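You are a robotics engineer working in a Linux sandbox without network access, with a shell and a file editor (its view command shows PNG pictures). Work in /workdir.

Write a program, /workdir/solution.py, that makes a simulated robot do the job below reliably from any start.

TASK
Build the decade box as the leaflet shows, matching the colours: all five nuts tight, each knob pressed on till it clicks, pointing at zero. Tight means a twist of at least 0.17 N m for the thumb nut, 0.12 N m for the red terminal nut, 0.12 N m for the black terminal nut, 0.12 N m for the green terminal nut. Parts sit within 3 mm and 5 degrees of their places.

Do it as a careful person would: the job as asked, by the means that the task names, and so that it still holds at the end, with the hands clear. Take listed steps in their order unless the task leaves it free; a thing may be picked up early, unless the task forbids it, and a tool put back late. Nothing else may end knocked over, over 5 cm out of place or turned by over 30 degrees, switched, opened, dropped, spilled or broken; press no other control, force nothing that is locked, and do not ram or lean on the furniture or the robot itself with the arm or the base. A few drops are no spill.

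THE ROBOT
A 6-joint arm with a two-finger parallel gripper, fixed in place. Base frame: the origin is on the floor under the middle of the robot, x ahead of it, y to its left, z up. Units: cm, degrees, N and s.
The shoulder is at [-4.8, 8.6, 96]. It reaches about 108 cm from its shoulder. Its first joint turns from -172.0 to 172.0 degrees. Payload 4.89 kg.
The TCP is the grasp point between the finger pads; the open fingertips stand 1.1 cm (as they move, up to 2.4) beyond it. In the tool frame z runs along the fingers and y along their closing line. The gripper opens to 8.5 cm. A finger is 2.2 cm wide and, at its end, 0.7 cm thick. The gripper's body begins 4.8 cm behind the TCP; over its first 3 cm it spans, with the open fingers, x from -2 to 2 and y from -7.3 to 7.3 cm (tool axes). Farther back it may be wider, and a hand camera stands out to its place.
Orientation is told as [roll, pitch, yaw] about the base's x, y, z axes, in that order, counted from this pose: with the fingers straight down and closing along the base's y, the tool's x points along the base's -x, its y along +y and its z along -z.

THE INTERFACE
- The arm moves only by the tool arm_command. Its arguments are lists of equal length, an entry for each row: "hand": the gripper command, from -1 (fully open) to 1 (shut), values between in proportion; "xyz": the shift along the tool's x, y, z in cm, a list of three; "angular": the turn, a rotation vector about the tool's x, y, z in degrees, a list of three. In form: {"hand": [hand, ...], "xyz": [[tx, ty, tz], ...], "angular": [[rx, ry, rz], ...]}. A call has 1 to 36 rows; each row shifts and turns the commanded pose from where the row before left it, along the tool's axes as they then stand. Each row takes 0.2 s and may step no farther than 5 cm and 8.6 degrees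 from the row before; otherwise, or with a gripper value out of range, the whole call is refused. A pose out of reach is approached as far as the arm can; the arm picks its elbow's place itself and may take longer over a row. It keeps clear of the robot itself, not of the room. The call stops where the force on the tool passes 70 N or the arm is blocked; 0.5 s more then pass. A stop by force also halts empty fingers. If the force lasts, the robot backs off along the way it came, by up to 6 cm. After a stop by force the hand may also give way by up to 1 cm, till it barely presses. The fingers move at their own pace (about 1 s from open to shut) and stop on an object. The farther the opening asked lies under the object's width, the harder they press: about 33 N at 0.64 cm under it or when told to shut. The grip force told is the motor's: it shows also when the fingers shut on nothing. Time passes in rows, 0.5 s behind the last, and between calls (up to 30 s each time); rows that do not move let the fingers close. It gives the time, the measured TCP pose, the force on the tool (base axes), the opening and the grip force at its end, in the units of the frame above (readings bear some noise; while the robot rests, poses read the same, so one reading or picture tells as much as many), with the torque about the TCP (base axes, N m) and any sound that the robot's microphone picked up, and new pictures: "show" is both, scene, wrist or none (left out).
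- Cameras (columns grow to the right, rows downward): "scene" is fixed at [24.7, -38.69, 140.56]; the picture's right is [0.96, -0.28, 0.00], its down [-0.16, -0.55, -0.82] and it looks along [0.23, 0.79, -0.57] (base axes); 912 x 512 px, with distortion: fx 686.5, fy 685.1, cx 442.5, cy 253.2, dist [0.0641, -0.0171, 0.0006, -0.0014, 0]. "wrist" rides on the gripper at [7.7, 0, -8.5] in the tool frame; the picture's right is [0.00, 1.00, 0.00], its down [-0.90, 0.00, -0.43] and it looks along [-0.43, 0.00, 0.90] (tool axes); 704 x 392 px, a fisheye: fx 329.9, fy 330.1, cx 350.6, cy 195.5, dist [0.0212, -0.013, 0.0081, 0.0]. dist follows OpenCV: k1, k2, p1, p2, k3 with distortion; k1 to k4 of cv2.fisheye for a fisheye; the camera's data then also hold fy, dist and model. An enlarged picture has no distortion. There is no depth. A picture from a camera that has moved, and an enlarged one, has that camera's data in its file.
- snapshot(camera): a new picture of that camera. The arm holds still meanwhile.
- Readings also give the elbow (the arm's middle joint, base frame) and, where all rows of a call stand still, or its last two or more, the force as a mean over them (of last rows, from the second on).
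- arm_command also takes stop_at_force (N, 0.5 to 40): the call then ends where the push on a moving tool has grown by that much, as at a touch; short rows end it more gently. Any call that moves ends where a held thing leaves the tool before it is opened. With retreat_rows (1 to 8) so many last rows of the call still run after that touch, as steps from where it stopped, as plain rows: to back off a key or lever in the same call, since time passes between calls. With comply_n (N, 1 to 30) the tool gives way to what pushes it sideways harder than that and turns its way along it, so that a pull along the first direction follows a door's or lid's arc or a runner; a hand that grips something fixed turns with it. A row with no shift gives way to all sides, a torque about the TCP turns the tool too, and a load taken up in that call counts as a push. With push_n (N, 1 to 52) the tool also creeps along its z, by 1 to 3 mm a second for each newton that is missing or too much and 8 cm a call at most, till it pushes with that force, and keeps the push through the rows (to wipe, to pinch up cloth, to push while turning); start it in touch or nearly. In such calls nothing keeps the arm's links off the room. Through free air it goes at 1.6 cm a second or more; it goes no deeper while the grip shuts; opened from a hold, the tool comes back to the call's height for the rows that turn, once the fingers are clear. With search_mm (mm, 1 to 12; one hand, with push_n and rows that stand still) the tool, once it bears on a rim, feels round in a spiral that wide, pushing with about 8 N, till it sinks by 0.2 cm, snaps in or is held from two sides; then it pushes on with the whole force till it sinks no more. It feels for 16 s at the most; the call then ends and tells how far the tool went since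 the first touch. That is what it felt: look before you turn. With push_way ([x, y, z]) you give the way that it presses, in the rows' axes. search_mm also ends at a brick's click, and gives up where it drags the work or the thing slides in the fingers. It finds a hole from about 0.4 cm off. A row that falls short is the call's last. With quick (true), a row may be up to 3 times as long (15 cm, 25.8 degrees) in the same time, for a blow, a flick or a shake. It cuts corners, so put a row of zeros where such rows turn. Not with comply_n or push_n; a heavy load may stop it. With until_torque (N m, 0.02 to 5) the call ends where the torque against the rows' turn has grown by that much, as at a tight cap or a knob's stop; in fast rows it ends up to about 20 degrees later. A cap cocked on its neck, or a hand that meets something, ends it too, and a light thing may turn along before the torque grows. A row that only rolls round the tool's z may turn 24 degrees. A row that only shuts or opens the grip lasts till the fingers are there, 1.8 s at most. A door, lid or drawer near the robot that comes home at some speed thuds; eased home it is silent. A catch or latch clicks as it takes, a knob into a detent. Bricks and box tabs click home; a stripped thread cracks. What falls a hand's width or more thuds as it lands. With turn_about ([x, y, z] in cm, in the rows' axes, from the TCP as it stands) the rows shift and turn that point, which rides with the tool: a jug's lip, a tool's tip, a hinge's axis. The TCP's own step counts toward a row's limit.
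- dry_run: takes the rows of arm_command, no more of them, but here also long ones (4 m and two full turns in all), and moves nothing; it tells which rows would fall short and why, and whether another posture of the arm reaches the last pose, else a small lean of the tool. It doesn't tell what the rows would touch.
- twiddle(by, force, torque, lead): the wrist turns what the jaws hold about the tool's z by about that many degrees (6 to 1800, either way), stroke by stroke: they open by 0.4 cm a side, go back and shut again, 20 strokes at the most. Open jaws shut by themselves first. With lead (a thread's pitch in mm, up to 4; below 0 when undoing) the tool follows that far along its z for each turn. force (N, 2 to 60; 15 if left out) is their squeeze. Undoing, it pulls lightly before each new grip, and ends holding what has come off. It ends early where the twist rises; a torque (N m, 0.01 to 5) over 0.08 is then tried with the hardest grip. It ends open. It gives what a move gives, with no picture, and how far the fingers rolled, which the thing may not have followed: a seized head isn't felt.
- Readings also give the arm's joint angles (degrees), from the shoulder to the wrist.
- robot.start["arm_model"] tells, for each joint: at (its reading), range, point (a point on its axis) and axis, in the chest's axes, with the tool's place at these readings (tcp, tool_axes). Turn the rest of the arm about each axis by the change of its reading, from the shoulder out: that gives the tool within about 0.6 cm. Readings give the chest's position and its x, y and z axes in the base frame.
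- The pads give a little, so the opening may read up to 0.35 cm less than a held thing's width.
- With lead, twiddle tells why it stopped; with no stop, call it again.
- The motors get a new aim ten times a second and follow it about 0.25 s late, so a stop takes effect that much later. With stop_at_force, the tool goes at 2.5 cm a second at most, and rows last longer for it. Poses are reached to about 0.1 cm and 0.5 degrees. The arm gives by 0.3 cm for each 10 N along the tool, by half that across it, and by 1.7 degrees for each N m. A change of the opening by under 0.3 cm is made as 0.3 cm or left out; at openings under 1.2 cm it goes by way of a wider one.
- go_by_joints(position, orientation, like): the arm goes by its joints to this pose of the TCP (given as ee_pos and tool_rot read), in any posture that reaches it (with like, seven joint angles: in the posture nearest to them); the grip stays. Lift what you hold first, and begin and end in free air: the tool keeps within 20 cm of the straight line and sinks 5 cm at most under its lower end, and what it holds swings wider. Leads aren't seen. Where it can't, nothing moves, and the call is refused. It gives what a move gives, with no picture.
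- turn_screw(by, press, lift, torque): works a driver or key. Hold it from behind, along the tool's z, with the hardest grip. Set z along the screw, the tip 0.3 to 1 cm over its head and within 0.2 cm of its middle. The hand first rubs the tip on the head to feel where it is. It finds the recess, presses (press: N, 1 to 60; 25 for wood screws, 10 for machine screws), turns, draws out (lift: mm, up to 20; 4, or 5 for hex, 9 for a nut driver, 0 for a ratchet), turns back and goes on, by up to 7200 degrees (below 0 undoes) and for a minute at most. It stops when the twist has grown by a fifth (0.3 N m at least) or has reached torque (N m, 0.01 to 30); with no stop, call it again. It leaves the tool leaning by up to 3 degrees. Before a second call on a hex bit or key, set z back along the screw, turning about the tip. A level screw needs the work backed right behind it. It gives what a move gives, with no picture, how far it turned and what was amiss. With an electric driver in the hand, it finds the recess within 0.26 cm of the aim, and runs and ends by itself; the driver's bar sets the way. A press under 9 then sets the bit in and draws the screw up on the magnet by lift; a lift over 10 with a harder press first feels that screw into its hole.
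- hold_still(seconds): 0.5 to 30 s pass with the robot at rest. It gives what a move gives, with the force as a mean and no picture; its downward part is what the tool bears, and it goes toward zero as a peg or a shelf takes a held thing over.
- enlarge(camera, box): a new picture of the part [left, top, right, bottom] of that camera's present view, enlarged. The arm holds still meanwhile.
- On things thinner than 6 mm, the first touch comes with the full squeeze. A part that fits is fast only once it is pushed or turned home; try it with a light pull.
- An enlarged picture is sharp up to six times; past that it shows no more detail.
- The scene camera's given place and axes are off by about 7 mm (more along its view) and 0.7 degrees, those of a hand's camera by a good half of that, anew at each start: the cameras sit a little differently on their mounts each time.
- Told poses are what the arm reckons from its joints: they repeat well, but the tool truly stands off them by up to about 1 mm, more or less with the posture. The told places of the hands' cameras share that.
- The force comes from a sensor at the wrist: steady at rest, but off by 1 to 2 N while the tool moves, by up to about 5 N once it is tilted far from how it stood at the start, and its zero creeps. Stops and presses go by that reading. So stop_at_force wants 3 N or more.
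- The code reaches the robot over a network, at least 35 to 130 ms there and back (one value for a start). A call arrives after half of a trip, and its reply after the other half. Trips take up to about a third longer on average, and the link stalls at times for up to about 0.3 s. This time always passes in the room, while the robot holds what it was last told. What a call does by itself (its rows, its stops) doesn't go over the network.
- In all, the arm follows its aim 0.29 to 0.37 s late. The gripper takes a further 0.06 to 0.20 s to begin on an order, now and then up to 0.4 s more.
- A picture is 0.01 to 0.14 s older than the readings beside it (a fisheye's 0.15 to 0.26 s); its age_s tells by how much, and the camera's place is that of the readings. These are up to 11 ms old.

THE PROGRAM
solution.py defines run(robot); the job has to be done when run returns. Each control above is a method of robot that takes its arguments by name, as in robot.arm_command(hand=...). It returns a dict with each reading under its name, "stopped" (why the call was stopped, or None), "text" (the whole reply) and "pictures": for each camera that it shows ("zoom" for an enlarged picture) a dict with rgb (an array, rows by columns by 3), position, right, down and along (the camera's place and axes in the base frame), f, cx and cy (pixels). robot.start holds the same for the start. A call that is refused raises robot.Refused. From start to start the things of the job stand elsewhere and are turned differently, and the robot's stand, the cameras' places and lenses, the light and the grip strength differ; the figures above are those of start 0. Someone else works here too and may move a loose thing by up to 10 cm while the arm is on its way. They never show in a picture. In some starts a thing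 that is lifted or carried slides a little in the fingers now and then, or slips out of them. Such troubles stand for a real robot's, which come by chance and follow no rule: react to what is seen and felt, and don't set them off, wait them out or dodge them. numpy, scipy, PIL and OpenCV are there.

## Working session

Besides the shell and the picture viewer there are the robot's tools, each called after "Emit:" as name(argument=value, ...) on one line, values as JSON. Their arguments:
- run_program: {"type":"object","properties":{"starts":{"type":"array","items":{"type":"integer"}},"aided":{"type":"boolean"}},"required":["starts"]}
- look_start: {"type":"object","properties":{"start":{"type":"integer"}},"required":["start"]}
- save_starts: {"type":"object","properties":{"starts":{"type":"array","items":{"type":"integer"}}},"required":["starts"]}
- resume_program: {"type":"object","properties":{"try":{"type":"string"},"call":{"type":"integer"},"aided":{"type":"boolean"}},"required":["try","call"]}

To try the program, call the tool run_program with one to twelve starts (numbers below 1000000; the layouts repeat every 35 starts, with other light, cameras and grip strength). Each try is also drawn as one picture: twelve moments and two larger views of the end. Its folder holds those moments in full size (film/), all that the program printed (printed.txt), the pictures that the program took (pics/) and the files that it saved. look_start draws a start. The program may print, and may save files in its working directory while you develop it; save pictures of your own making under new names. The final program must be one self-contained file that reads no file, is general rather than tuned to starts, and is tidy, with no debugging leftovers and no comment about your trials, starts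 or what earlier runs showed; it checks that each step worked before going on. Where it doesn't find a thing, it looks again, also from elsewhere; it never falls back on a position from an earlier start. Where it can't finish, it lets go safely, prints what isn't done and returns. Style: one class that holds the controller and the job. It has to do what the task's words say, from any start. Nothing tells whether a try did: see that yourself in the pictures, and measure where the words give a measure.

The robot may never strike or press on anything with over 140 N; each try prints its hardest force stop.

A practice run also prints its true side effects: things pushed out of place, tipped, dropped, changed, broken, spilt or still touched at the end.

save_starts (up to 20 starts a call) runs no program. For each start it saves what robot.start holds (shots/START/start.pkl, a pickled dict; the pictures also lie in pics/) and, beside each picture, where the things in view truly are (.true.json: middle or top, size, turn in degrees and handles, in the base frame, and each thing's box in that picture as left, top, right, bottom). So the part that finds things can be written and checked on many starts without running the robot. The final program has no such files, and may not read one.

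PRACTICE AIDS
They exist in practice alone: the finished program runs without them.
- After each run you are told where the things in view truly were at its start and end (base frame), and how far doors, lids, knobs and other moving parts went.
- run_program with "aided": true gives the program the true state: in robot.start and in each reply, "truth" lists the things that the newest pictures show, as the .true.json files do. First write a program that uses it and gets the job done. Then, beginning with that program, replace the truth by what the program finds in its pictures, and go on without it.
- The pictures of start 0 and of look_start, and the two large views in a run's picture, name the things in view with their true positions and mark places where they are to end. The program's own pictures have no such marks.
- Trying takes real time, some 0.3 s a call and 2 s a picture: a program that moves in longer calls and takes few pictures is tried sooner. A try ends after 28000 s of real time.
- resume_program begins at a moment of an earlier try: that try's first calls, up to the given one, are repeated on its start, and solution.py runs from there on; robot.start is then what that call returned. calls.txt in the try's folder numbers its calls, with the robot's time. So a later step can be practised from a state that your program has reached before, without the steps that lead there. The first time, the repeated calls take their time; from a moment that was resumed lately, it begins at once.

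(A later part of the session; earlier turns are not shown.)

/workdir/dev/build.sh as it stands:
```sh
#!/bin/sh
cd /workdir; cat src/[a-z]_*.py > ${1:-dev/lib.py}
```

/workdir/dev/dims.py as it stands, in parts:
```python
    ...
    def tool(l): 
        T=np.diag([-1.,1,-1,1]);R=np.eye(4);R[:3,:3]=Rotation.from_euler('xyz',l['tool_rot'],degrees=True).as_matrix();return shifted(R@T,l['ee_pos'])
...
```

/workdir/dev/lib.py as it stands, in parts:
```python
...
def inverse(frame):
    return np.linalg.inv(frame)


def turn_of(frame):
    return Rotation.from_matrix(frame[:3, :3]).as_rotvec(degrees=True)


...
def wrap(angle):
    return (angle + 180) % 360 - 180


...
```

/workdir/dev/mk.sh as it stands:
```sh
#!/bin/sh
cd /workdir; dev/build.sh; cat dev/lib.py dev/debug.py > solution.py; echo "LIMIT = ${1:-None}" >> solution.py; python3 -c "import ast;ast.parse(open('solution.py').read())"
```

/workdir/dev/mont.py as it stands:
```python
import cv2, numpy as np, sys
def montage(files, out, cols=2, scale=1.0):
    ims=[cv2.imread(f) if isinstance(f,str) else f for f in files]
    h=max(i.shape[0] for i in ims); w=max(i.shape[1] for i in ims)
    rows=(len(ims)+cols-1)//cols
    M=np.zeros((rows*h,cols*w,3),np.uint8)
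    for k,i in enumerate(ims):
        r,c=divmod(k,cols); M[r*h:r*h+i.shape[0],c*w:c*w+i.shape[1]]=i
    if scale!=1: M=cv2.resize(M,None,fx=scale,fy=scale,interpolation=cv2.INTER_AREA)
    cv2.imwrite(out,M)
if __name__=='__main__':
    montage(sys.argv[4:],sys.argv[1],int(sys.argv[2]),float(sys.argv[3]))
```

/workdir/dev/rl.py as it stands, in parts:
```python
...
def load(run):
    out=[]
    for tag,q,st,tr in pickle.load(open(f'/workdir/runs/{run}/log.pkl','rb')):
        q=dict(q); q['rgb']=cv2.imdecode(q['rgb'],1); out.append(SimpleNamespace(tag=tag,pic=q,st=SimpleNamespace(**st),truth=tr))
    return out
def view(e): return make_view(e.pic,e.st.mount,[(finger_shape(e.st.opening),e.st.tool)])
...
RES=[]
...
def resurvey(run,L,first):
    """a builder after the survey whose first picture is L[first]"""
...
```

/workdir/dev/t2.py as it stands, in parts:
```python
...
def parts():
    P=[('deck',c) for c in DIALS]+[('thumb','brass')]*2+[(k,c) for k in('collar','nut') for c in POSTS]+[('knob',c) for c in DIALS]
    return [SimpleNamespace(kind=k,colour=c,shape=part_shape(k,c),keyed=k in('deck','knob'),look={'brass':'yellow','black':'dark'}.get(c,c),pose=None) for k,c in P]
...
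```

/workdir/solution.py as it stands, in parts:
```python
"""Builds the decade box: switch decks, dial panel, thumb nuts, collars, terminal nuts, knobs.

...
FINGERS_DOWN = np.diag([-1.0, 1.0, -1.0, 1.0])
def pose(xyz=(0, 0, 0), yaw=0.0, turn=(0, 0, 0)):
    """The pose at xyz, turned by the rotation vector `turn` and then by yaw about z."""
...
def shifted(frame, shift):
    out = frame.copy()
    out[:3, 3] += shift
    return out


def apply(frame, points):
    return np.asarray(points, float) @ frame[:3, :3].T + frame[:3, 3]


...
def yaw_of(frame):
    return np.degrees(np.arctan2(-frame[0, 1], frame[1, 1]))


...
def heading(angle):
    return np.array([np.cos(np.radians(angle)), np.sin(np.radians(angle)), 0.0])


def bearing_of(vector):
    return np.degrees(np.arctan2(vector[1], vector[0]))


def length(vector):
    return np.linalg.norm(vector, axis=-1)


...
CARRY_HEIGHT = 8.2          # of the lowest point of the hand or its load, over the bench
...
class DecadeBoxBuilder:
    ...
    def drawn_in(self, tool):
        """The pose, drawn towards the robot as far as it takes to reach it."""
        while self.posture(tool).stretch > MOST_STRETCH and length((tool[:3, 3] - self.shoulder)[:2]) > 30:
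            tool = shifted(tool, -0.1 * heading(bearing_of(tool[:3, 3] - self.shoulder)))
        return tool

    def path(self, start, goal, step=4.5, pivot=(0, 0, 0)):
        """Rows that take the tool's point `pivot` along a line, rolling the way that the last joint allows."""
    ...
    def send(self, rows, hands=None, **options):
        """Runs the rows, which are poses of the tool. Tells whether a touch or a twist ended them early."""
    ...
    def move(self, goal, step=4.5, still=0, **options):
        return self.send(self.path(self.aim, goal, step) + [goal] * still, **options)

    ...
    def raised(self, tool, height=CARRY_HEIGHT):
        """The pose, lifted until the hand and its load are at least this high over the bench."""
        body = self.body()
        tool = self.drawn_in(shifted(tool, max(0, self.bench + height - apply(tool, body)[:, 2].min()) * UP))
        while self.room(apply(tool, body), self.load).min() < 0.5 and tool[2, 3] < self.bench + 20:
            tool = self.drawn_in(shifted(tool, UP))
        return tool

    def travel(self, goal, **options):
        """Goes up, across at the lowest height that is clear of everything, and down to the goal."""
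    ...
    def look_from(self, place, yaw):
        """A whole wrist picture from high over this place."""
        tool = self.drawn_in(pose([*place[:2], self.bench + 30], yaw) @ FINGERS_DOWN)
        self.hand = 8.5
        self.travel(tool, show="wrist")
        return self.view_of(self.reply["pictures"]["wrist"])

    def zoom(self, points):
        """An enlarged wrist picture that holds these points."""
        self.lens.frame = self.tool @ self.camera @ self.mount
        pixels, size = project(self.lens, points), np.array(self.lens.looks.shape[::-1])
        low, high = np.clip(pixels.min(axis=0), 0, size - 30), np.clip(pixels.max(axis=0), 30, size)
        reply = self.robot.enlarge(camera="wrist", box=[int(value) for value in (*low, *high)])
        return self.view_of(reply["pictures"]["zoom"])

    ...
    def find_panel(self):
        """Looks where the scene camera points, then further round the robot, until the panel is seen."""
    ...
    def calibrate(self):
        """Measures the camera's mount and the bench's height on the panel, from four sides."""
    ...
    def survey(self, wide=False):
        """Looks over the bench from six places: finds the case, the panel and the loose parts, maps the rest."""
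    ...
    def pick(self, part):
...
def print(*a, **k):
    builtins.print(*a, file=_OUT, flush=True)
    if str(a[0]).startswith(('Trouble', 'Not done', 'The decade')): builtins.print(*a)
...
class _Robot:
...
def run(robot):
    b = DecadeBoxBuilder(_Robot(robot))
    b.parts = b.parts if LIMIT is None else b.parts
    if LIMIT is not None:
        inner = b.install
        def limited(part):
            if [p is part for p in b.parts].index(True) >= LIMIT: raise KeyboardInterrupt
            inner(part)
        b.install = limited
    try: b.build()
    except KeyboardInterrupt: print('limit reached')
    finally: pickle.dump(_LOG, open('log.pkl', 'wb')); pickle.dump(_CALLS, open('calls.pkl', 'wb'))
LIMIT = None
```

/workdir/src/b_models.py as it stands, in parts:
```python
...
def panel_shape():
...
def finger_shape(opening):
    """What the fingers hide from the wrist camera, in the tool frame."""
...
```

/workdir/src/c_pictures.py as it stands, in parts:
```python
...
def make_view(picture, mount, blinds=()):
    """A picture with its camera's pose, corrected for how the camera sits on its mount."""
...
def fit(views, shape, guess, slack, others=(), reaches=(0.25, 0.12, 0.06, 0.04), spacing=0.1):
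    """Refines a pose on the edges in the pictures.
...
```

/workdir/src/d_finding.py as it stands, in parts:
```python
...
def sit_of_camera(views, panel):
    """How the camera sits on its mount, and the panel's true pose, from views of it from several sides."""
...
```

View /tmp/a.png

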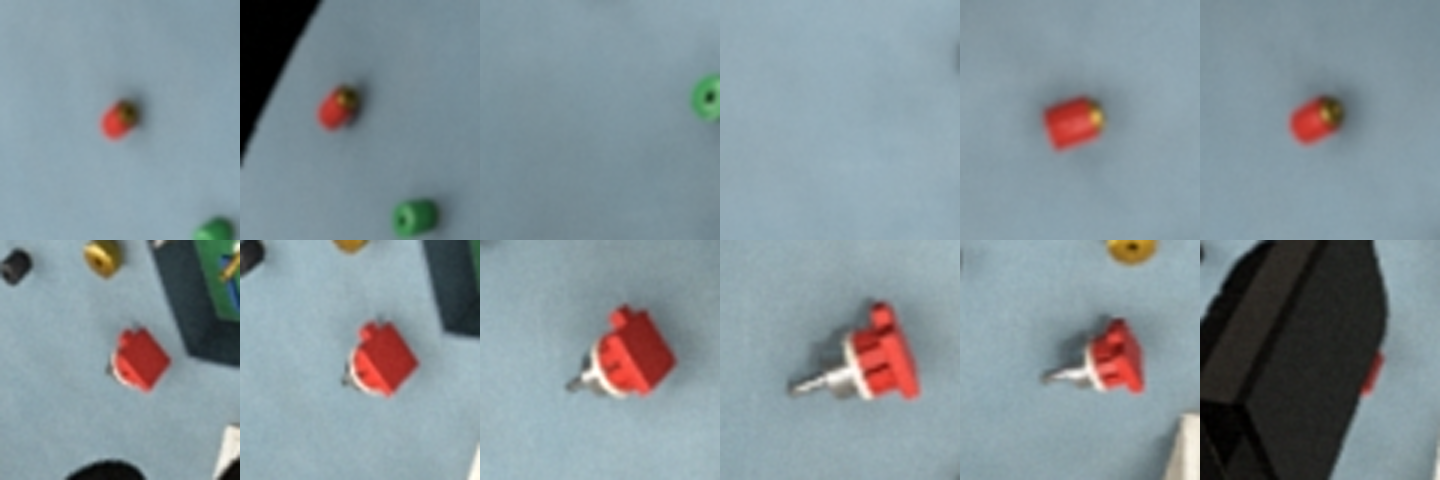

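```bash
cd /workdir && cat > dev/e13.py <<'EOF'

def run(robot):
    b = DecadeBoxBuilder(_Robot(robot)); rng = np.random.default_rng(int(1e4 * abs(robot.start['ee_pos'][0] + robot.start['ee_pos'][1])))
    def true_of(part, at):
        c = [t for t in _S.truth or [] if all(n in t['name'] for n in part.name.replace('brass', '').replace('white', '').split())]
        return min(c, key=lambda t: length(np.array(t['centre'][:2]) - at[:2]), default=None)
    def drop(part):
        b.pick(part); top = b.raised(b.aim); way = heading(rng.uniform(0, 360)) if part is b.panel else (b.case - top)[:3, 3] * (1, 1, 0)
        way = way / length(way); end = b.drawn_in(shifted(top, 6 * way) @ pose(turn=(0, rng.uniform(-1, 1) * (8 if part is b.panel else 20), 0)))
        b.send(b.path(b.aim, top, 2) + [top]); rows = b.path(top, end, 2) + [end] * 3; b.load = None; b.hand = part.width + 2
        b.send(rows, [0] + [b.hand] * (len(rows) - 1)); at = apply(b.tool @ b.held, [0, 0, 0]); b.hand = 8.5
        b.travel(b.raised(b.aim, 18), show='wrist'); t = true_of(part, at)
        print('Trouble DROP', part.name, at[:2].round(0), t and (t['centre'], t['tilt']))
        if t:
            for swing in (-100, 0, 100):
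                c = np.array(t['centre']); _S.tag = 'inspect ' + t['name']
                b.travel(b.raised(pose(c, bearing_of(c - b.shoulder) + swing) @ FINGERS_DOWN, 14 if part is b.panel else CARRY_HEIGHT))
                b.zoom(c + (12 if part is b.panel else 3.5) * np.r_[np.eye(3), -np.eye(3)]); _S.tag = ''
    def pictures():
        _S.tag = 'survey'
        for x, y in [(-17, 24), (4, 24), (4, 0), (4, -24), (-17, -24), (-17, 0)]: b.look_from(apply(b.site, [x, y, 0]), yaw_of(b.site))
        _S.tag = ''
    try:
        b.find_panel(); b.calibrate(); b.survey()
        small = [p for p in b.parts if p is not b.panel and p.name not in ('green knob', 'blue knob') and p.pose is not None and length((p.pose[:3, 3] - b.shoulder)[:2]) < 95]
        for kind in ('deck', 'deck', 'knob', 'thumb nut', 'collar', 'terminal nut', 'terminal nut'):
            c = [p for p in small if p.kind == kind and p.pose is not None]
            if not c: continue
            part = c[rng.integers(len(c))]
            try: drop(part)
            except RuntimeError as e: print('Trouble', e); part.pose = None; b.load = None; b.hand = 6; b.move(b.raised(b.aim))
        pictures()
        drop(b.panel); pictures()
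    finally: pickle.dump(_LOG, open('log.pkl', 'wb')); pickle.dump(_CALLS, open('calls.pkl', 'wb'))
EOF
dev/mk.sh; cat dev/e13.py >> solution.py; python3 -c "import ast;ast.parse(open('solution.py').read())"
```

```text
(no output)
```

Emit:
run_program(starts=[1,3,5,6,8,9], aided=true)

```text
start 1: the program ran to its end; ended at 289 s after 145 calls; force stops 0; side effects: none; picture: runs/019_start1/film.png
truly, at the start (base frame, cm): steel case middle [74.5, 36.2, 77.3], turned -90.0 degrees; red switch deck middle [53.2, 52.8, 76.7], turned 30.0 degrees; yellow switch deck middle [49.2, 59.6, 76.7], turned -133.0 degrees; green switch deck middle [81.6, 53.2, 76.7], turned -118.0 degrees; blue switch deck middle [71.9, 53.5, 76.7], turned -92.0 degrees; dial panel middle [53.4, 36.3, 76.8], turned -105.0 degrees; red terminal collar middle [73.5, 13.4, 74.6], turned 129.0 degrees; black terminal collar middle [49.5, 12.0, 74.6], turned -9.0 degrees; green terminal collar middle [74.5, 19.3, 74.6], turned 178.0 degrees; thumb nut middle [69.8, 19.8, 74.8], turned -40.0 degrees; thumb nut middle [82.2, 8.7, 74.8], turned 92.0 degrees; red terminal nut middle [55.8, 18.0, 75.0], turned -53.0 degrees; black terminal nut middle [78.9, 15.3, 75.0], turned 57.0 degrees; green terminal nut middle [68.0, 7.3, 75.0], turned 6.0 degrees; red pointer knob middle [65.0, 56.8, 74.9], turned -80.0 degrees; yellow pointer knob middle [81.1, 59.7, 74.9], turned -167.0 degrees
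truly, at the end (base frame, cm): steel case middle [74.5, 36.2, 77.3], turned -90.0 degrees; red switch deck middle [53.2, 52.8, 76.7], turned 30.0 degrees; yellow switch deck middle [51.5, 57.5, 76.7], turned -141.0 degrees; green switch deck middle [81.6, 53.2, 76.7], turned -118.0 degrees; blue switch deck middle [76.9, 50.6, 75.8], turned -85.0 degrees; dial panel middle [52.3, 37.9, 76.8], turned -105.0 degrees; red terminal collar middle [73.5, 13.4, 74.6], turned 129.0 degrees; black terminal collar middle [49.5, 12.0, 74.6], turned -9.0 degrees; green terminal collar middle [74.6, 23.6, 74.6], turned 174.0 degrees; thumb nut middle [72.3, 21.1, 75.2], turned -109.0 degrees; thumb nut middle [82.2, 8.7, 74.8], turned 92.0 degrees; red terminal nut middle [58.0, 17.7, 74.9], turned 12.0 degrees; black terminal nut middle [78.9, 15.3, 75.0], turned 57.0 degrees; green terminal nut middle [67.6, 14.0, 75.1], turned 22.0 degrees; red pointer knob middle [66.9, 53.9, 74.9], turned -81.0 degrees; yellow pointer knob middle [81.1, 59.7, 74.9], turned -167.0 degrees
Trouble DROP yellow deck [54. 55.] ([51.5, 57.5, 76.7], 0)
Trouble DROP blue deck [74. 47.] ([76.9, 50.6, 75.8], 92)
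Trouble DROP red knob [68. 51.] ([66.9, 53.9, 74.9], 0)
Trouble DROP brass thumb nut [72. 25.] ([72.3, 21.1, 75.2], 90)
Trouble DROP green collar [74. 25.] ([74.6, 23.6, 74.6], 0)
Trouble DROP green terminal nut [69. 14.] ([67.6, 14.0, 75.1], 180)
Trouble DROP red terminal nut [60. 22.] ([58.0, 17.7, 74.9], 90)
Trouble DROP white panel [48. 38.] ([52.3, 37.9, 76.8], 0)

start 3: the program ran to its end; ended at 302 s after 145 calls; force stops 0; side effects: none; picture: runs/019_start3/film.png
truly, at the start (base frame, cm): steel case middle [65.6, 57.1, 77.3], turned 98.0 degrees; red switch deck middle [45.9, 79.3, 76.7], turned 66.0 degrees; yellow switch deck middle [38.1, 68.6, 76.7], turned -157.0 degrees; green switch deck middle [68.6, 79.8, 76.7], turned -2.0 degrees; blue switch deck middle [38.4, 57.9, 76.7], turned -48.0 degrees; dial panel middle [50.3, 54.7, 76.8], turned -86.0 degrees; red terminal collar middle [59.1, 37.9, 74.6], turned 138.0 degrees; black terminal collar middle [39.8, 39.6, 74.6], turned 27.0 degrees; green terminal collar middle [53.9, 23.1, 74.6], turned -75.0 degrees; thumb nut middle [63.7, 39.6, 74.8], turned -125.0 degrees; thumb nut middle [74.7, 36.5, 74.8], turned -176.0 degrees; red terminal nut middle [47.0, 38.3, 75.0], turned 113.0 degrees; black terminal nut middle [62.0, 32.8, 75.0], turned -28.0 degrees; green terminal nut middle [52.3, 37.0, 75.0], turned -27.0 degrees; red pointer knob middle [51.8, 75.2, 74.9], turned -169.0 degrees; yellow pointer knob middle [75.9, 67.9, 74.9], turned 54.0 degrees
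truly, at the end (base frame, cm): steel case middle [65.6, 57.1, 77.3], turned 98.0 degrees; red switch deck middle [43.3, 79.7, 75.8], turned 58.0 degrees; yellow switch deck middle [38.1, 68.6, 76.7], turned -157.0 degrees; green switch deck middle [68.6, 79.8, 76.7], turned -2.0 degrees; blue switch deck middle [37.1, 51.7, 76.7], turned -47.0 degrees; dial panel middle [50.9, 54.5, 76.8], turned -84.0 degrees; red terminal collar middle [59.1, 37.9, 74.6], turned 138.0 degrees; black terminal collar middle [39.1, 36.6, 74.6], turned -95.0 degrees; green terminal collar middle [53.9, 23.1, 74.6], turned -75.0 degrees; thumb nut middle [63.7, 39.6, 74.8], turned -125.0 degrees; thumb nut middle [73.7, 39.1, 74.8], turned -166.0 degrees; red terminal nut middle [48.2, 39.6, 75.0], turned 107.0 degrees; black terminal nut middle [62.2, 34.7, 75.0], turned -28.0 degrees; green terminal nut middle [52.3, 37.0, 75.0], turned -27.0 degrees; red pointer knob middle [53.3, 74.0, 74.9], turned -177.0 degrees; yellow pointer knob middle [75.9, 67.9, 74.9], turned 54.0 degrees
Trouble DROP red deck [49. 75.] ([43.3, 79.7, 75.8], 92)
Trouble DROP blue deck [44. 57.] ([41.1, 57.6, 76.7], 0)
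Trouble DROP red knob [56. 71.] ([53.3, 74.0, 74.9], 0)
Trouble DROP brass thumb nut [72. 42.] ([73.7, 39.1, 74.8], 0)
Trouble DROP black collar [45. 43.] ([39.1, 36.6, 74.6], 180)
Trouble DROP black terminal nut [63. 39.] ([62.2, 34.7, 75.0], 0)
Trouble DROP red terminal nut [51. 43.] ([48.2, 39.6, 75.0], 0)
Trouble DROP white panel [54. 50.] ([50.9, 54.5, 76.8], 0)

start 5: the program ran to its end; ended at 303 s after 145 calls; force stops 0; side effects: none; picture: runs/019_start5/film.png
truly, at the start (base frame, cm): steel case middle [67.9, 51.4, 77.3], turned -81.0 degrees; red switch deck middle [79.1, 58.9, 76.7], turned -90.0 degrees; yellow switch deck middle [42.3, 48.5, 76.7], turned -25.0 degrees; green switch deck middle [71.4, 75.1, 76.7], turned -7.0 degrees; blue switch deck middle [46.6, 75.2, 76.7], turned 71.0 degrees; dial panel middle [52.6, 49.9, 76.8], turned -87.0 degrees; red terminal collar middle [57.9, 33.4, 74.6], turned -150.0 degrees; black terminal collar middle [79.7, 47.0, 74.6], turned -40.0 degrees; green terminal collar middle [68.3, 24.2, 74.6], turned 108.0 degrees; thumb nut middle [77.7, 35.7, 74.8], turned 59.0 degrees; thumb nut middle [69.8, 36.7, 74.8], turned -77.0 degrees; red terminal nut middle [57.6, 27.7, 75.0], turned -71.0 degrees; black terminal nut middle [71.4, 31.6, 75.0], turned -180.0 degrees; green terminal nut middle [63.8, 29.3, 75.0], turned 88.0 degrees; red pointer knob middle [59.5, 74.9, 74.9], turned 36.0 degrees; yellow pointer knob middle [69.7, 67.6, 74.9], turned 121.0 degrees
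truly, at the end (base frame, cm): steel case middle [67.9, 51.4, 77.3], turned -81.0 degrees; red switch deck middle [81.7, 59.1, 75.8], turned -56.0 degrees; yellow switch deck middle [42.3, 48.5, 76.7], turned -25.0 degrees; green switch deck middle [71.4, 75.1, 76.7], turned -7.0 degrees; blue switch deck middle [43.2, 74.5, 75.8], turned 74.0 degrees; dial panel middle [56.0, 50.8, 76.8], turned -81.0 degrees; red terminal collar middle [57.9, 33.4, 74.6], turned -150.0 degrees; black terminal collar middle [76.8, 48.2, 74.6], turned -39.0 degrees; green terminal collar middle [68.3, 24.2, 74.6], turned 108.0 degrees; thumb nut middle [76.6, 37.1, 74.8], turned 55.0 degrees; thumb nut middle [69.8, 36.7, 74.8], turned -77.0 degrees; red terminal nut middle [57.6, 27.7, 75.0], turned -71.0 degrees; black terminal nut middle [72.4, 33.5, 74.9], turned -119.0 degrees; green terminal nut middle [64.1, 32.1, 75.0], turned 91.0 degrees; red pointer knob middle [59.5, 74.9, 74.9], turned 36.0 degrees; yellow pointer knob middle [69.3, 64.5, 74.9], turned 121.0 degrees
Trouble DROP red deck [74. 56.] ([81.7, 59.1, 75.8], 92)
Trouble DROP blue deck [49. 71.] ([43.2, 74.5, 75.8], 92)
Trouble DROP yellow knob [69. 61.] ([69.3, 64.5, 74.9], 0)
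Trouble DROP brass thumb nut [74. 41.] ([76.6, 37.1, 74.8], 0)
Trouble DROP black collar [74. 49.] ([76.8, 48.2, 74.6], 0)
Trouble DROP black terminal nut [70. 37.] ([72.4, 33.5, 74.9], 90)
Trouble DROP green terminal nut [65. 35.] ([64.1, 32.1, 75.0], 0)
Trouble DROP white panel [59. 52.] ([56.0, 50.8, 76.8], 0)

start 6: the program ran to its end; ended at 292 s after 138 calls; force stops 0; side effects: none; picture: runs/019_start6/film.png
truly, at the start (base frame, cm): steel case middle [65.4, 44.5, 77.3], turned -95.0 degrees; red switch deck middle [53.1, 70.0, 76.7], turned 139.0 degrees; yellow switch deck middle [40.5, 68.2, 76.7], turned -179.0 degrees; green switch deck middle [76.8, 51.6, 76.7], turned 143.0 degrees; blue switch deck middle [61.0, 59.8, 76.7], turned -112.0 degrees; dial panel middle [49.5, 51.4, 76.8], turned -88.0 degrees; red terminal collar middle [53.0, 30.4, 74.6], turned 22.0 degrees; black terminal collar middle [49.9, 36.2, 74.6], turned 92.0 degrees; green terminal collar middle [36.7, 45.2, 74.6], turned 111.0 degrees; thumb nut middle [76.2, 31.3, 74.8], turned 122.0 degrees; thumb nut middle [71.9, 21.2, 74.8], turned 22.0 degrees; red terminal nut middle [52.2, 24.8, 75.0], turned 142.0 degrees; black terminal nut middle [67.5, 22.9, 75.0], turned 27.0 degrees; green terminal nut middle [48.9, 15.9, 75.0], turned 79.0 degrees; red pointer knob middle [47.3, 70.7, 74.9], turned 92.0 degrees; yellow pointer knob middle [70.9, 58.9, 74.9], turned 169.0 degrees
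truly, at the end (base frame, cm): steel case middle [65.4, 44.5, 77.3], turned -95.0 degrees; red switch deck middle [53.1, 70.0, 76.7], turned 139.0 degrees; yellow switch deck middle [42.1, 66.7, 76.7], turned -167.0 degrees; green switch deck middle [75.8, 58.1, 76.7], turned 137.0 degrees; blue switch deck middle [61.0, 59.8, 76.7], turned -112.0 degrees; dial panel middle [50.8, 53.9, 76.8], turned -86.0 degrees; red terminal collar middle [53.0, 30.4, 74.6], turned 22.0 degrees; black terminal collar middle [52.7, 39.2, 74.6], turned 115.0 degrees; green terminal collar middle [36.7, 45.2, 74.6], turned 111.0 degrees; thumb nut middle [76.2, 31.3, 74.8], turned 122.0 degrees; thumb nut middle [71.9, 21.1, 75.2], turned 14.0 degrees; red terminal nut middle [54.2, 24.5, 74.9], turned -139.0 degrees; black terminal nut middle [66.5, 22.7, 74.9], turned -26.0 degrees; green terminal nut middle [48.9, 15.9, 75.0], turned 79.0 degrees; red pointer knob middle [47.3, 70.7, 74.9], turned 92.0 degrees; yellow pointer knob middle [71.5, 56.5, 74.9], turned 162.0 degrees
Trouble DROP yellow deck [45. 64.] ([42.1, 66.7, 76.7], 0)
Trouble the fingers didn't close on the green deck
Trouble DROP yellow knob [69. 53.] ([71.5, 56.5, 74.9], 0)
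Trouble DROP brass thumb nut [70. 27.] ([71.9, 21.1, 75.2], 90)
Trouble DROP black collar [55. 40.] ([52.7, 39.2, 74.6], 0)
Trouble DROP red terminal nut [56. 29.] ([54.2, 24.5, 74.9], 90)
Trouble DROP black terminal nut [67. 28.] ([66.5, 22.7, 74.9], 90)
Trouble DROP white panel [56. 53.] ([50.8, 53.9, 76.8], 0)

start 8: the program ran to its end; ended at 300 s after 145 calls; force stops 0; side effects: none; picture: runs/019_start8/film.png
truly, at the start (base frame, cm): steel case middle [56.4, 42.8, 77.3], turned -89.0 degrees; red switch deck middle [59.7, 59.8, 76.7], turned -1.0 degrees; yellow switch deck middle [44.2, 58.1, 76.7], turned 161.0 degrees; green switch deck middle [66.4, 52.4, 76.7], turned 33.0 degrees; blue switch deck middle [38.8, 27.9, 76.7], turned 125.0 degrees; dial panel middle [42.1, 42.8, 76.8], turned -89.0 degrees; red terminal collar middle [64.2, 26.7, 74.6], turned 52.0 degrees; black terminal collar middle [57.6, 25.1, 74.6], turned -43.0 degrees; green terminal collar middle [32.2, 28.0, 74.6], turned -117.0 degrees; thumb nut middle [50.6, 22.1, 74.8], turned 80.0 degrees; thumb nut middle [68.4, 18.1, 74.8], turned -141.0 degrees; red terminal nut middle [45.0, 16.3, 75.0], turned -28.0 degrees; black terminal nut middle [61.2, 18.8, 75.0], turned 170.0 degrees; green terminal nut middle [41.9, 20.2, 75.0], turned -101.0 degrees; red pointer knob middle [51.5, 67.0, 74.9], turned -148.0 degrees; yellow pointer knob middle [71.4, 60.8, 74.9], turned 178.0 degrees
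truly, at the end (base frame, cm): steel case middle [56.4, 42.8, 77.3], turned -89.0 degrees; red switch deck middle [58.3, 64.9, 76.7], turned 2.0 degrees; yellow switch deck middle [42.7, 58.7, 75.4], turned -75.0 degrees; green switch deck middle [66.4, 52.4, 76.7], turned 33.0 degrees; blue switch deck middle [38.8, 27.9, 76.7], turned 125.0 degrees; dial panel middle [39.5, 41.8, 76.8], turned -85.0 degrees; red terminal collar middle [64.0, 28.3, 74.6], turned 51.0 degrees; black terminal collar middle [57.6, 25.1, 74.6], turned -43.0 degrees; green terminal collar middle [32.2, 28.0, 74.6], turned -117.0 degrees; thumb nut middle [50.6, 22.1, 74.8], turned 80.0 degrees; thumb nut middle [66.0, 18.9, 75.2], turned -72.0 degrees; red terminal nut middle [45.5, 20.2, 74.9], turned 2.0 degrees; black terminal nut middle [59.6, 22.4, 74.9], turned -139.0 degrees; green terminal nut middle [41.9, 20.2, 75.0], turned -101.0 degrees; red pointer knob middle [50.1, 61.5, 75.3], turned 146.0 degrees; yellow pointer knob middle [71.4, 60.8, 74.9], turned 178.0 degrees
Trouble DROP yellow deck [47. 52.] ([42.7, 58.7, 75.4], 92)
Trouble DROP red deck [59. 54.] ([59.3, 57.9, 76.7], 0)
Trouble DROP red knob [52. 60.] ([50.1, 61.5, 75.3], 90)
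Trouble DROP brass thumb nut [65. 24.] ([66.0, 18.9, 75.2], 90)
Trouble DROP red collar [62. 31.] ([64.0, 28.3, 74.6], 0)
Trouble DROP red terminal nut [47. 23.] ([45.5, 20.2, 74.9], 90)
Trouble DROP black terminal nut [60. 25.] ([59.6, 22.4, 74.9], 90)
Trouble DROP white panel [38. 38.] ([39.5, 41.8, 76.8], 0)

start 9: the program crashed; ended at 34 s after 15 calls; force stops 0; side effects: none; picture: runs/019_start9/film.png
truly, at the start (base frame, cm): steel case middle [67.7, 36.7, 77.3], turned -92.0 degrees; red switch deck middle [42.4, 48.9, 76.7], turned 93.0 degrees; yellow switch deck middle [43.8, 35.6, 76.7], turned -28.0 degrees; green switch deck middle [77.4, 48.1, 76.7], turned 170.0 degrees; blue switch deck middle [77.5, 34.8, 76.7], turned -34.0 degrees; dial panel middle [53.9, 39.9, 76.8], turned -90.0 degrees; red terminal collar middle [77.2, 17.0, 74.6], turned -10.0 degrees; black terminal collar middle [80.0, 24.8, 74.6], turned 67.0 degrees; green terminal collar middle [68.6, 21.9, 74.6], turned -118.0 degrees; thumb nut middle [75.3, 21.3, 74.8], turned 171.0 degrees; thumb nut middle [61.8, 16.9, 74.8], turned 169.0 degrees; red terminal nut middle [52.6, 14.9, 75.0], turned 106.0 degrees; black terminal nut middle [72.9, 15.8, 75.0], turned 104.0 degrees; green terminal nut middle [65.7, 8.8, 75.0], turned -156.0 degrees; red pointer knob middle [54.1, 55.1, 74.9], turned -128.0 degrees; yellow pointer knob middle [75.3, 58.4, 74.9], turned -145.0 degrees
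truly, at the end (base frame, cm): steel case middle [67.7, 36.7, 77.3], turned -92.0 degrees; red switch deck middle [42.4, 48.9, 76.7], turned 93.0 degrees; yellow switch deck middle [43.8, 35.6, 76.7], turned -28.0 degrees; green switch deck middle [77.4, 48.1, 76.7], turned 170.0 degrees; blue switch deck middle [77.5, 34.8, 76.7], turned -34.0 degrees; dial panel middle [53.9, 39.9, 76.8], turned -90.0 degrees; red terminal collar middle [77.2, 17.0, 74.6], turned -10.0 degrees; black terminal collar middle [80.0, 24.8, 74.6], turned 67.0 degrees; green terminal collar middle [68.6, 21.9, 74.6], turned -118.0 degrees; thumb nut middle [75.3, 21.3, 74.8], turned 171.0 degrees; thumb nut middle [61.8, 16.9, 74.8], turned 169.0 degrees; red terminal nut middle [52.6, 14.9, 75.0], turned 106.0 degrees; black terminal nut middle [72.9, 15.8, 75.0], turned 104.0 degrees; green terminal nut middle [65.7, 8.8, 75.0], turned -156.0 degrees; red pointer knob middle [54.1, 55.1, 74.9], turned -128.0 degrees; yellow pointer knob middle [75.3, 58.4, 74.9], turned -145.0 degrees
Traceback (most recent call last):
  File "solution.py", line 1290, in run
    b.find_panel(); b.calibrate(); b.survey()
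                                   ~~~~~~~~^^
  File "solution.py", line 1235, in g
    try: r = f(b, *a, **k)
             ~^^^^^^^^^^^^
  File "solution.py", line 886, in survey
    raise RuntimeError("the case or the panel wasn't found")
RuntimeError: the case or the panel wasn't found
```

```bash
cd /workdir && cat > dev/_a.py <<'EOF'
from rl import *
run='019_start9'; L=load(run); print([e.tag for e in L])
try: b=resurvey(run,L,5)
except RuntimeError as e: print(e)
for r in RES: print(r.guess[:3,3],'%.0f'%yaw_of(r.guess),r.pose[:3,3],'%.1f'%yaw_of(r.pose),'%.2f'%r.share)
pal=np.array([(145,134,112),(0,0,255),(0,255,255),(0,255,0),(255,0,0),(0,0,0),(255,255,255),(255,0,255)],np.uint8)
cv2.imwrite('/tmp/a.png',np.vstack([np.hstack([L[i].pic['rgb'][...,::-1],pal[view(L[i]).looks]]) for i in (7,10)]))
EOF
python3 dev/_a.py; cat runs/019_start9/debug.txt
```

```text
['find_panel', 'calibrate', 'calibrate', 'calibrate', 'calibrate', 'survey', 'survey', 'survey', 'survey', 'survey', 'survey']
the case or the panel wasn't found
[53.949 39.901 75.445] 90 [53.921 39.821 75.427] 90.3 0.15
[53.949 39.901 75.445] -90 [53.963 39.779 75.389] -89.7 0.40
[67.449 37.401 74.045] 87 [67.891 36.655 73.492] 89.5 0.16
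[67.449 37.401 74.045] -90 [67.713 36.642 73.88 ] -91.6 0.34
[67.449 36.901 74.045] 90 [67.892 36.655 73.493] 89.5 0.16
[67.449 36.901 74.045] -90 [67.712 36.643 73.881] -91.6 0.34
[67.449 36.901 74.045] 90 [67.892 36.655 73.493] 89.5 0.16
[67.449 36.901 74.045] -90 [67.712 36.643 73.881] -91.6 0.34
[67.449 35.901 74.045] 90 [67.895 36.656 73.492] 89.5 0.16
[67.449 36.901 74.045] -93 [67.712 36.642 73.879] -91.6 0.34
[67.449 36.901 74.045] 90 [67.892 36.655 73.493] 89.5 0.16
[67.449 36.901 74.045] -90 [67.712 36.643 73.881] -91.6 0.34
mount [-0.295 -0.114  0.783] [ 0.289  0.429 -0.885] bench 74.04516843964133
  survey  t 16.0 #9
```

View /tmp/a.png

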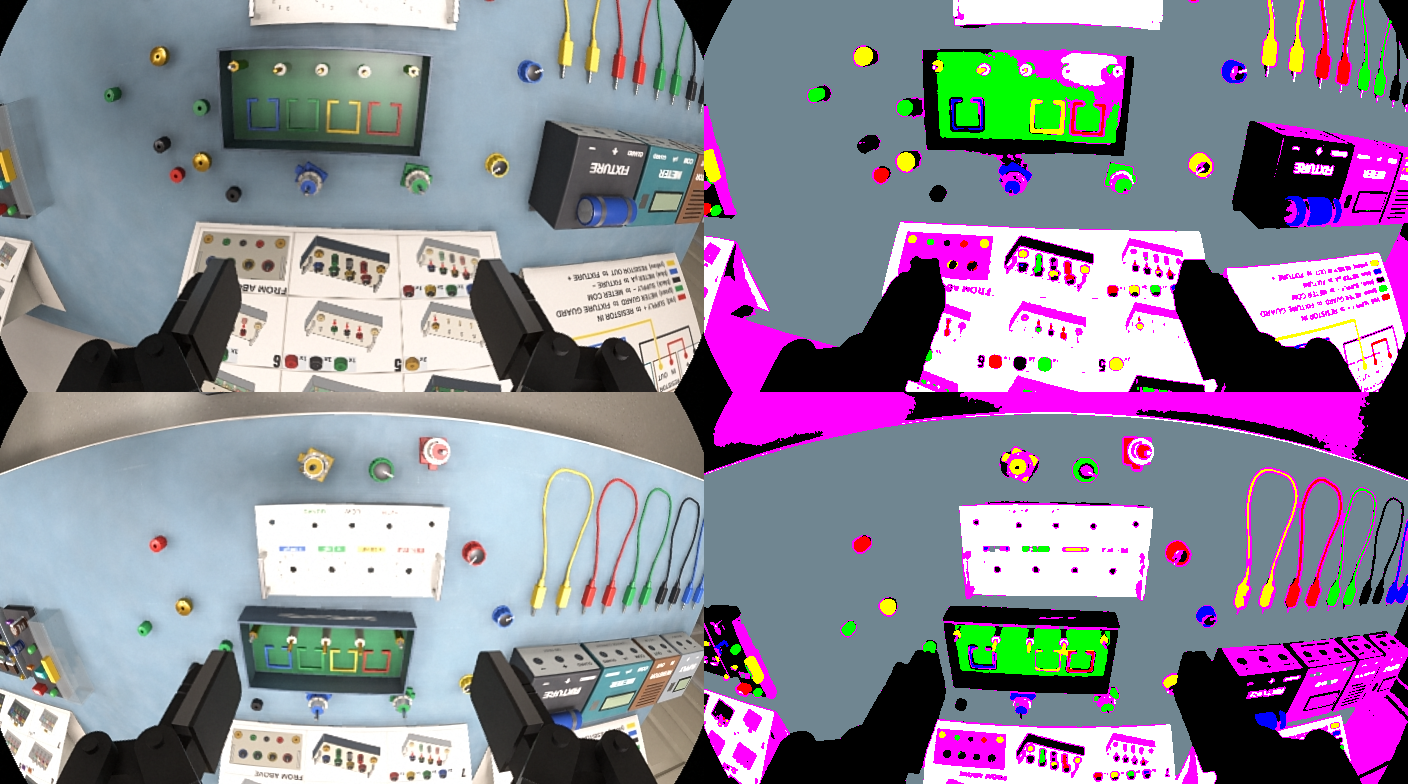

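```bash
cd /workdir && cat > dev/_a.py <<'EOF'
from rl import *
for run in('019_start9','019_start1','019_start3','019_start8','018_start4','018_start15'):
    L=load(run); i0=next(i for i,e in enumerate(L) if e.tag=='survey'); P=L[i0].st.parts[4][1]
    print(run,'mount',L[i0].st.mount[:3,3],turn_of(L[i0].st.mount),'bench %.2f'%L[i0].st.bench,'age',L[i0].pic.get('age_s'))
    for i in range(i0,i0+6):
        r=fit([view(L[i])],panel_shape(),P,(2,2,0,0,0,6),(),(1.0,0.6,0.3,0.15),0.4)
        print('   ',(inverse(L[i0].st.site)@r.pose-inverse(L[i0].st.site)@P)[:3,3],'%.1f'%wrap(yaw_of(r.pose)-yaw_of(P)),'%.2f'%r.share,sum(len(e.local) for e in r.edges),L[i].pic.get('age_s'))
EOF
python3 dev/_a.py
```

```text
019_start9 mount [-0.295 -0.114  0.783] [ 0.289  0.429 -0.885] bench 74.05 age 0.183
    [0.214 0.017 0.   ] -0.1 0.81 509 0.183
    [ 0.227 -0.211  0.   ] -0.0 0.90 325 0.186
    [-0.034 -0.247  0.   ] 0.0 0.97 61 0.172
    [-0.327 -0.225  0.   ] -0.0 0.84 193 0.191
    [-0.351 -0.019  0.   ] 0.1 0.78 509 0.163
    [-0.051  0.094  0.   ] 0.1 0.68 486 0.192
019_start1 mount [ 0.163  0.414 -0.371] [ 0.213 -0.283  0.782] bench 74.02 age 0.252
    [-0.294 -0.167  0.   ] 0.0 0.83 509 0.252
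    [-0.21  -0.014  0.   ] 0.0 0.84 297 0.231
    [-0.021  0.02   0.   ] 0.1 0.97 61 0.229
    [0.198 0.045 0.   ] -0.0 0.77 195 0.242
    [ 0.145 -0.214  0.   ] 0.1 0.82 509 0.244
    [-0.022 -0.125  0.   ] 0.1 0.63 486 0.246
019_start3 mount [ 0.08  -0.065  0.204] [-0.45  -0.134  0.151] bench 74.07 age 0.196
    [-0.114  0.055  0.   ] -0.0 0.81 509 0.196
    [ 0.    -0.001  0.   ] -0.1 0.77 486 0.189
    [0.023 0.012 0.   ] -0.0 0.97 61 0.204
    [-0.13 -0.05  0.  ] 0.4 0.75 159 0.206
    [-0.019 -0.021  0.   ] -0.0 0.84 509 0.188
    [0.015 0.116 0.   ] -0.0 0.68 486 0.203
019_start8 mount [-0.248  0.005  0.087] [-0.422 -0.306 -0.614] bench 74.01 age 0.193
    [ 0.01 -0.    0.  ] -0.0 0.83 509 0.193
    [ 0.022 -0.029  0.   ] -0.0 0.80 155 0.21
    [-0.04  -0.073  0.   ] 0.1 0.97 61 0.212
    [-0.053 -0.09   0.   ] 0.0 0.94 192 0.184
    [-0.092 -0.097  0.   ] 0.0 0.86 509 0.201
    [-0.052  0.042  0.   ] 0.1 0.70 486 0.206
018_start4 mount [ 0.233  0.32  -0.89 ] [-0.577  0.054 -0.304] bench 74.07 age 0.214
    [ 0.045 -0.009  0.   ] 0.0 0.87 509 0.214
    [ 0.078 -0.082  0.   ] -0.2 0.77 473 0.215
    [ 0.015 -0.116  0.   ] -0.1 0.98 61 0.219
    [-0.098 -0.184  0.   ] -0.1 0.79 179 0.224
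    [-0.148 -0.073  0.   ] -0.0 0.81 509 0.216
    [-0.019  0.036  0.   ] 0.1 0.69 487 0.208
018_start15 mount [-0.146  0.578  0.085] [ 0.113 -0.657 -0.216] bench 74.03 age 0.23
    [-0.095 -0.015  0.   ] -0.1 0.88 509 0.23
    [-0.01  -0.052  0.   ] 0.1 0.70 371 0.242
    [-0.041 -0.108  0.   ] 0.1 0.98 61 0.222
    [-0.027 -0.134  0.   ] 0.1 0.77 173 0.249
    [-0.151 -0.177  0.   ] 0.1 0.87 509 0.222
    [-0.154 -0.067  0.   ] -0.0 0.65 486 0.25
```

```bash
cd /workdir && cat > dev/_a.py <<'EOF'
from rl import *
for run in('019_start9','019_start1','019_start3','019_start8','018_start4','018_start15','018_start0','018_start7'):
    L=load(run); i0=next(i for i,e in enumerate(L) if e.tag=='survey'); P=L[i0].st.parts[4][1]
    tr=[t for t in L[i0].truth if 'panel' in t['name']][0]
    print(run,'true',tr['centre'],tr['yaw'])
    for extra in([],[i0,i0+4]):
        vs=[make_view(L[i].pic,np.eye(4),[(finger_shape(L[i].st.opening),L[i].st.tool)]) for i in [i0-4,i0-3,i0-2,i0-1]+extra]
        m,Q=sit_of_camera(vs,P); out=[]
        for i in list(range(i0-4,i0+6)):
            v=make_view(L[i].pic,m,[(finger_shape(L[i].st.opening),L[i].st.tool)])
            r=fit([v],panel_shape(),Q,(2,2,0,0,0,6),(),(0.6,0.3,0.15),0.4); out.append(length((r.pose-Q)[:3,3]))
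        print('   mount',m[:3,3],turn_of(m),Q[:3,3],'%.2f'%yaw_of(Q),np.round(out,2))
EOF
python3 dev/_a.py
```

```text
019_start9 true [53.9, 39.9, 76.8] -90.0
   mount [-0.295 -0.114  0.783] [ 0.29   0.429 -0.886] [53.949 39.825 75.445] -89.64 [0.   0.01 0.01 0.01 0.22 0.31 0.24 0.4  0.35 0.11]
   mount [-0.309 -0.161  0.744] [ 0.166  0.301 -0.265] [53.948 39.827 75.454] -90.25 [0.03 0.01 0.02 0.02 0.03 0.06 0.07 0.06 0.05 0.05]
019_start1 true [53.4, 36.3, 76.8] -105.0
   mount [ 0.162  0.415 -0.37 ] [ 0.215 -0.282  0.781] [53.442 36.323 75.416] -105.28 [0.   0.01 0.01 0.01 0.34 0.21 0.03 0.2  0.26 0.13]
   mount [ 0.027  0.312 -0.392] [0.008 0.129 0.326] [53.431 36.324 75.404] -104.69 [0.07 0.02 0.   0.02 0.03 0.07 0.08 0.04 0.04 0.09]
019_start3 true [50.3, 54.7, 76.8] -86.0
   mount [ 0.08  -0.066  0.204] [-0.451 -0.135  0.153] [50.328 54.657 75.469] -85.86 [0.01 0.   0.01 0.01 0.12 0.   0.03 0.14 0.03 0.12]
   mount [ 0.09  -0.099  0.163] [-0.561 -0.097  0.002] [50.325 54.665 75.497] -85.70 [0.01 0.01 0.02 0.01 0.03 0.07 0.06 0.2  0.06 0.14]
019_start8 true [42.1, 42.8, 76.8] -89.0
   mount [-0.248  0.005  0.088] [-0.421 -0.306 -0.614] [42.16  42.765 75.409] -88.99 [0.01 0.   0.01 0.01 0.01 0.04 0.08 0.11 0.13 0.07]
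   mount [-0.276 -0.028  0.051] [-0.516 -0.274 -0.487] [42.158 42.768 75.411] -89.10 [0.01 0.01 0.   0.01 0.01 0.02 0.04 0.01 0.05 0.05]
018_start4 true [53.3, 50.5, 76.8] -92.0
   mount [ 0.233  0.321 -0.89 ] [-0.576  0.055 -0.307] [53.31  50.455 75.472] -91.47 [0.01 0.01 0.   0.   0.05 0.11 0.12 0.21 0.17 0.04]
   mount [ 0.197  0.281 -0.916] [-0.68   0.08  -0.083] [53.308 50.459 75.474] -91.67 [0.02 0.01 0.01 0.01 0.02 0.06 0.06 0.08 0.04 0.04]
018_start15 true [53.0, 46.2, 76.8] -90.0
   mount [-0.145  0.577  0.082] [ 0.107 -0.65  -0.243] [53.006 46.263 75.434] -89.97 [0.   0.   0.   0.01 0.08 0.06 0.12 0.16 0.24 0.17]
   mount [-0.218  0.464 -0.009] [-0.196 -0.501 -0.162] [53.006 46.274 75.458] -89.97 [0.07 0.01 0.01 0.02 0.04 0.05 0.09 0.05 0.09 0.08]
018_start0 true [50.2, 40.1, 76.8] -92.0
   mount [0.065 0.035 0.539] [ 0.137 -0.065 -0.394] [50.257 40.067 75.462] -92.04 [0.   0.   0.   0.   0.08 0.14 0.05 0.23 0.16 0.04]
   mount [-0.015 -0.023  0.506] [-0.     0.108 -0.384] [50.251 40.069 75.453] -91.99 [0.04 0.01 0.01 0.01 0.01 0.1  0.03 0.08 0.05 0.06]
018_start7 true [63.4, -9.6, 76.8] -130.0
   mount [-0.066 -0.383 -0.618] [-0.12  -0.077 -0.457] [63.413 -9.629 75.426] -129.70 [0.   0.   0.   0.   0.09 0.07 0.06 0.09 0.11 0.04]
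   mount [-0.112 -0.438 -0.654] [-0.26   0.02  -0.422] [63.416 -9.623 75.436] -129.67 [0.03 0.   0.   0.01 0.04 0.03 0.04 0.05 0.05 0.03]
```

```bash
cd /workdir && cat > dev/_a.py <<'EOF'
from rl import *
ims=[]
for s in(1,3,5,6,8):
    L=load(f'019_start{s}')
    for i,e in enumerate(L):
        if e.tag.startswith('inspect') and 'panel' not in e.tag and L[i-1].tag!=e.tag:
            v=view(e); c=[t for t in e.truth if t['name']==e.tag[8:]]; t=min(c,key=lambda t:length(np.array(t['centre'][:2])-e.st.tool[:2,3]))
            if t['tilt']>1:
                print(s,i,t)
                ims.append(np.hstack([cv2.resize(L[i+k].pic['rgb'][...,::-1],(150,150),interpolation=cv2.INTER_AREA) for k in range(3)]))
while len(ims)%3: ims.append(0*ims[0])
cv2.imwrite('/tmp/a.png',np.vstack([np.hstack(ims[i:i+3]) for i in range(0,len(ims),3)]))
EOF
python3 dev/_a.py
```

```text
1 18 {'name': 'blue switch deck', 'centre': [76.9, 50.6, 75.8], 'size': [3.0, 3.7, 5.3], 'yaw': -85.0, 'tilt': 92, 'foot_top_z': [73.9, 77.7]}
1 27 {'name': 'thumb nut', 'centre': [72.3, 21.1, 75.2], 'size': [2.4, 2.4, 1.6], 'yaw': -109.0, 'tilt': 90, 'foot_top_z': [73.7, 76.7]}
1 35 {'name': 'green terminal nut', 'centre': [67.6, 14.0, 75.1], 'size': [1.8, 1.8, 2.1], 'yaw': 22.0, 'tilt': 180, 'foot_top_z': [74.0, 76.1]}
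1 39 {'name': 'red terminal nut', 'centre': [58.0, 17.7, 74.9], 'size': [1.8, 1.8, 2.1], 'yaw': 12.0, 'tilt': 90, 'foot_top_z': [73.6, 76.2]}
3 13 {'name': 'red switch deck', 'centre': [43.3, 79.7, 75.8], 'size': [3.0, 3.7, 5.3], 'yaw': 58.0, 'tilt': 92, 'foot_top_z': [73.9, 77.7]}
3 31 {'name': 'black terminal collar', 'centre': [39.1, 36.6, 74.6], 'size': [1.9, 1.9, 1.2], 'yaw': -95.0, 'tilt': 180, 'foot_top_z': [74.0, 75.2]}
5 13 {'name': 'red switch deck', 'centre': [81.7, 59.1, 75.8], 'size': [3.0, 3.7, 5.3], 'yaw': -56.0, 'tilt': 92, 'foot_top_z': [73.9, 77.7]}
5 18 {'name': 'blue switch deck', 'centre': [43.2, 74.5, 75.8], 'size': [3.0, 3.7, 5.3], 'yaw': 74.0, 'tilt': 92, 'foot_top_z': [73.9, 77.7]}
5 35 {'name': 'black terminal nut', 'centre': [72.4, 33.5, 74.9], 'size': [1.8, 1.8, 2.1], 'yaw': -119.0, 'tilt': 90, 'foot_top_z': [73.7, 76.1]}
6 24 {'name': 'thumb nut', 'centre': [71.9, 21.1, 75.2], 'size': [2.4, 2.4, 1.6], 'yaw': 14.0, 'tilt': 90, 'foot_top_z': [73.9, 76.5]}
6 32 {'name': 'red terminal nut', 'centre': [54.2, 24.5, 74.9], 'size': [1.8, 1.8, 2.1], 'yaw': -139.0, 'tilt': 90, 'foot_top_z': [73.9, 75.9]}
6 36 {'name': 'black terminal nut', 'centre': [66.5, 22.7, 74.9], 'size': [1.8, 1.8, 2.1], 'yaw': -26.0, 'tilt': 90, 'foot_top_z': [73.6, 76.2]}
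8 13 {'name': 'yellow switch deck', 'centre': [42.7, 58.7, 75.4], 'size': [3.0, 3.7, 5.3], 'yaw': -75.0, 'tilt': 92, 'foot_top_z': [73.9, 77.0]}
8 23 {'name': 'red pointer knob', 'centre': [50.1, 61.5, 75.3], 'size': [2.5, 2.5, 1.8], 'yaw': 146.0, 'tilt': 90, 'foot_top_z': [73.8, 76.8]}
8 27 {'name': 'thumb nut', 'centre': [66.0, 18.9, 75.2], 'size': [2.4, 2.4, 1.6], 'yaw': -72.0, 'tilt': 90, 'foot_top_z': [73.8, 76.6]}
8 35 {'name': 'red terminal nut', 'centre': [45.5, 20.2, 74.9], 'size': [1.8, 1.8, 2.1], 'yaw': 2.0, 'tilt': 90, 'foot_top_z': [73.7, 76.1]}
8 39 {'name': 'black terminal nut', 'centre': [59.6, 22.4, 74.9], 'size': [1.8, 1.8, 2.1], 'yaw': -139.0, 'tilt': 90, 'foot_top_z': [73.6, 76.2]}
```

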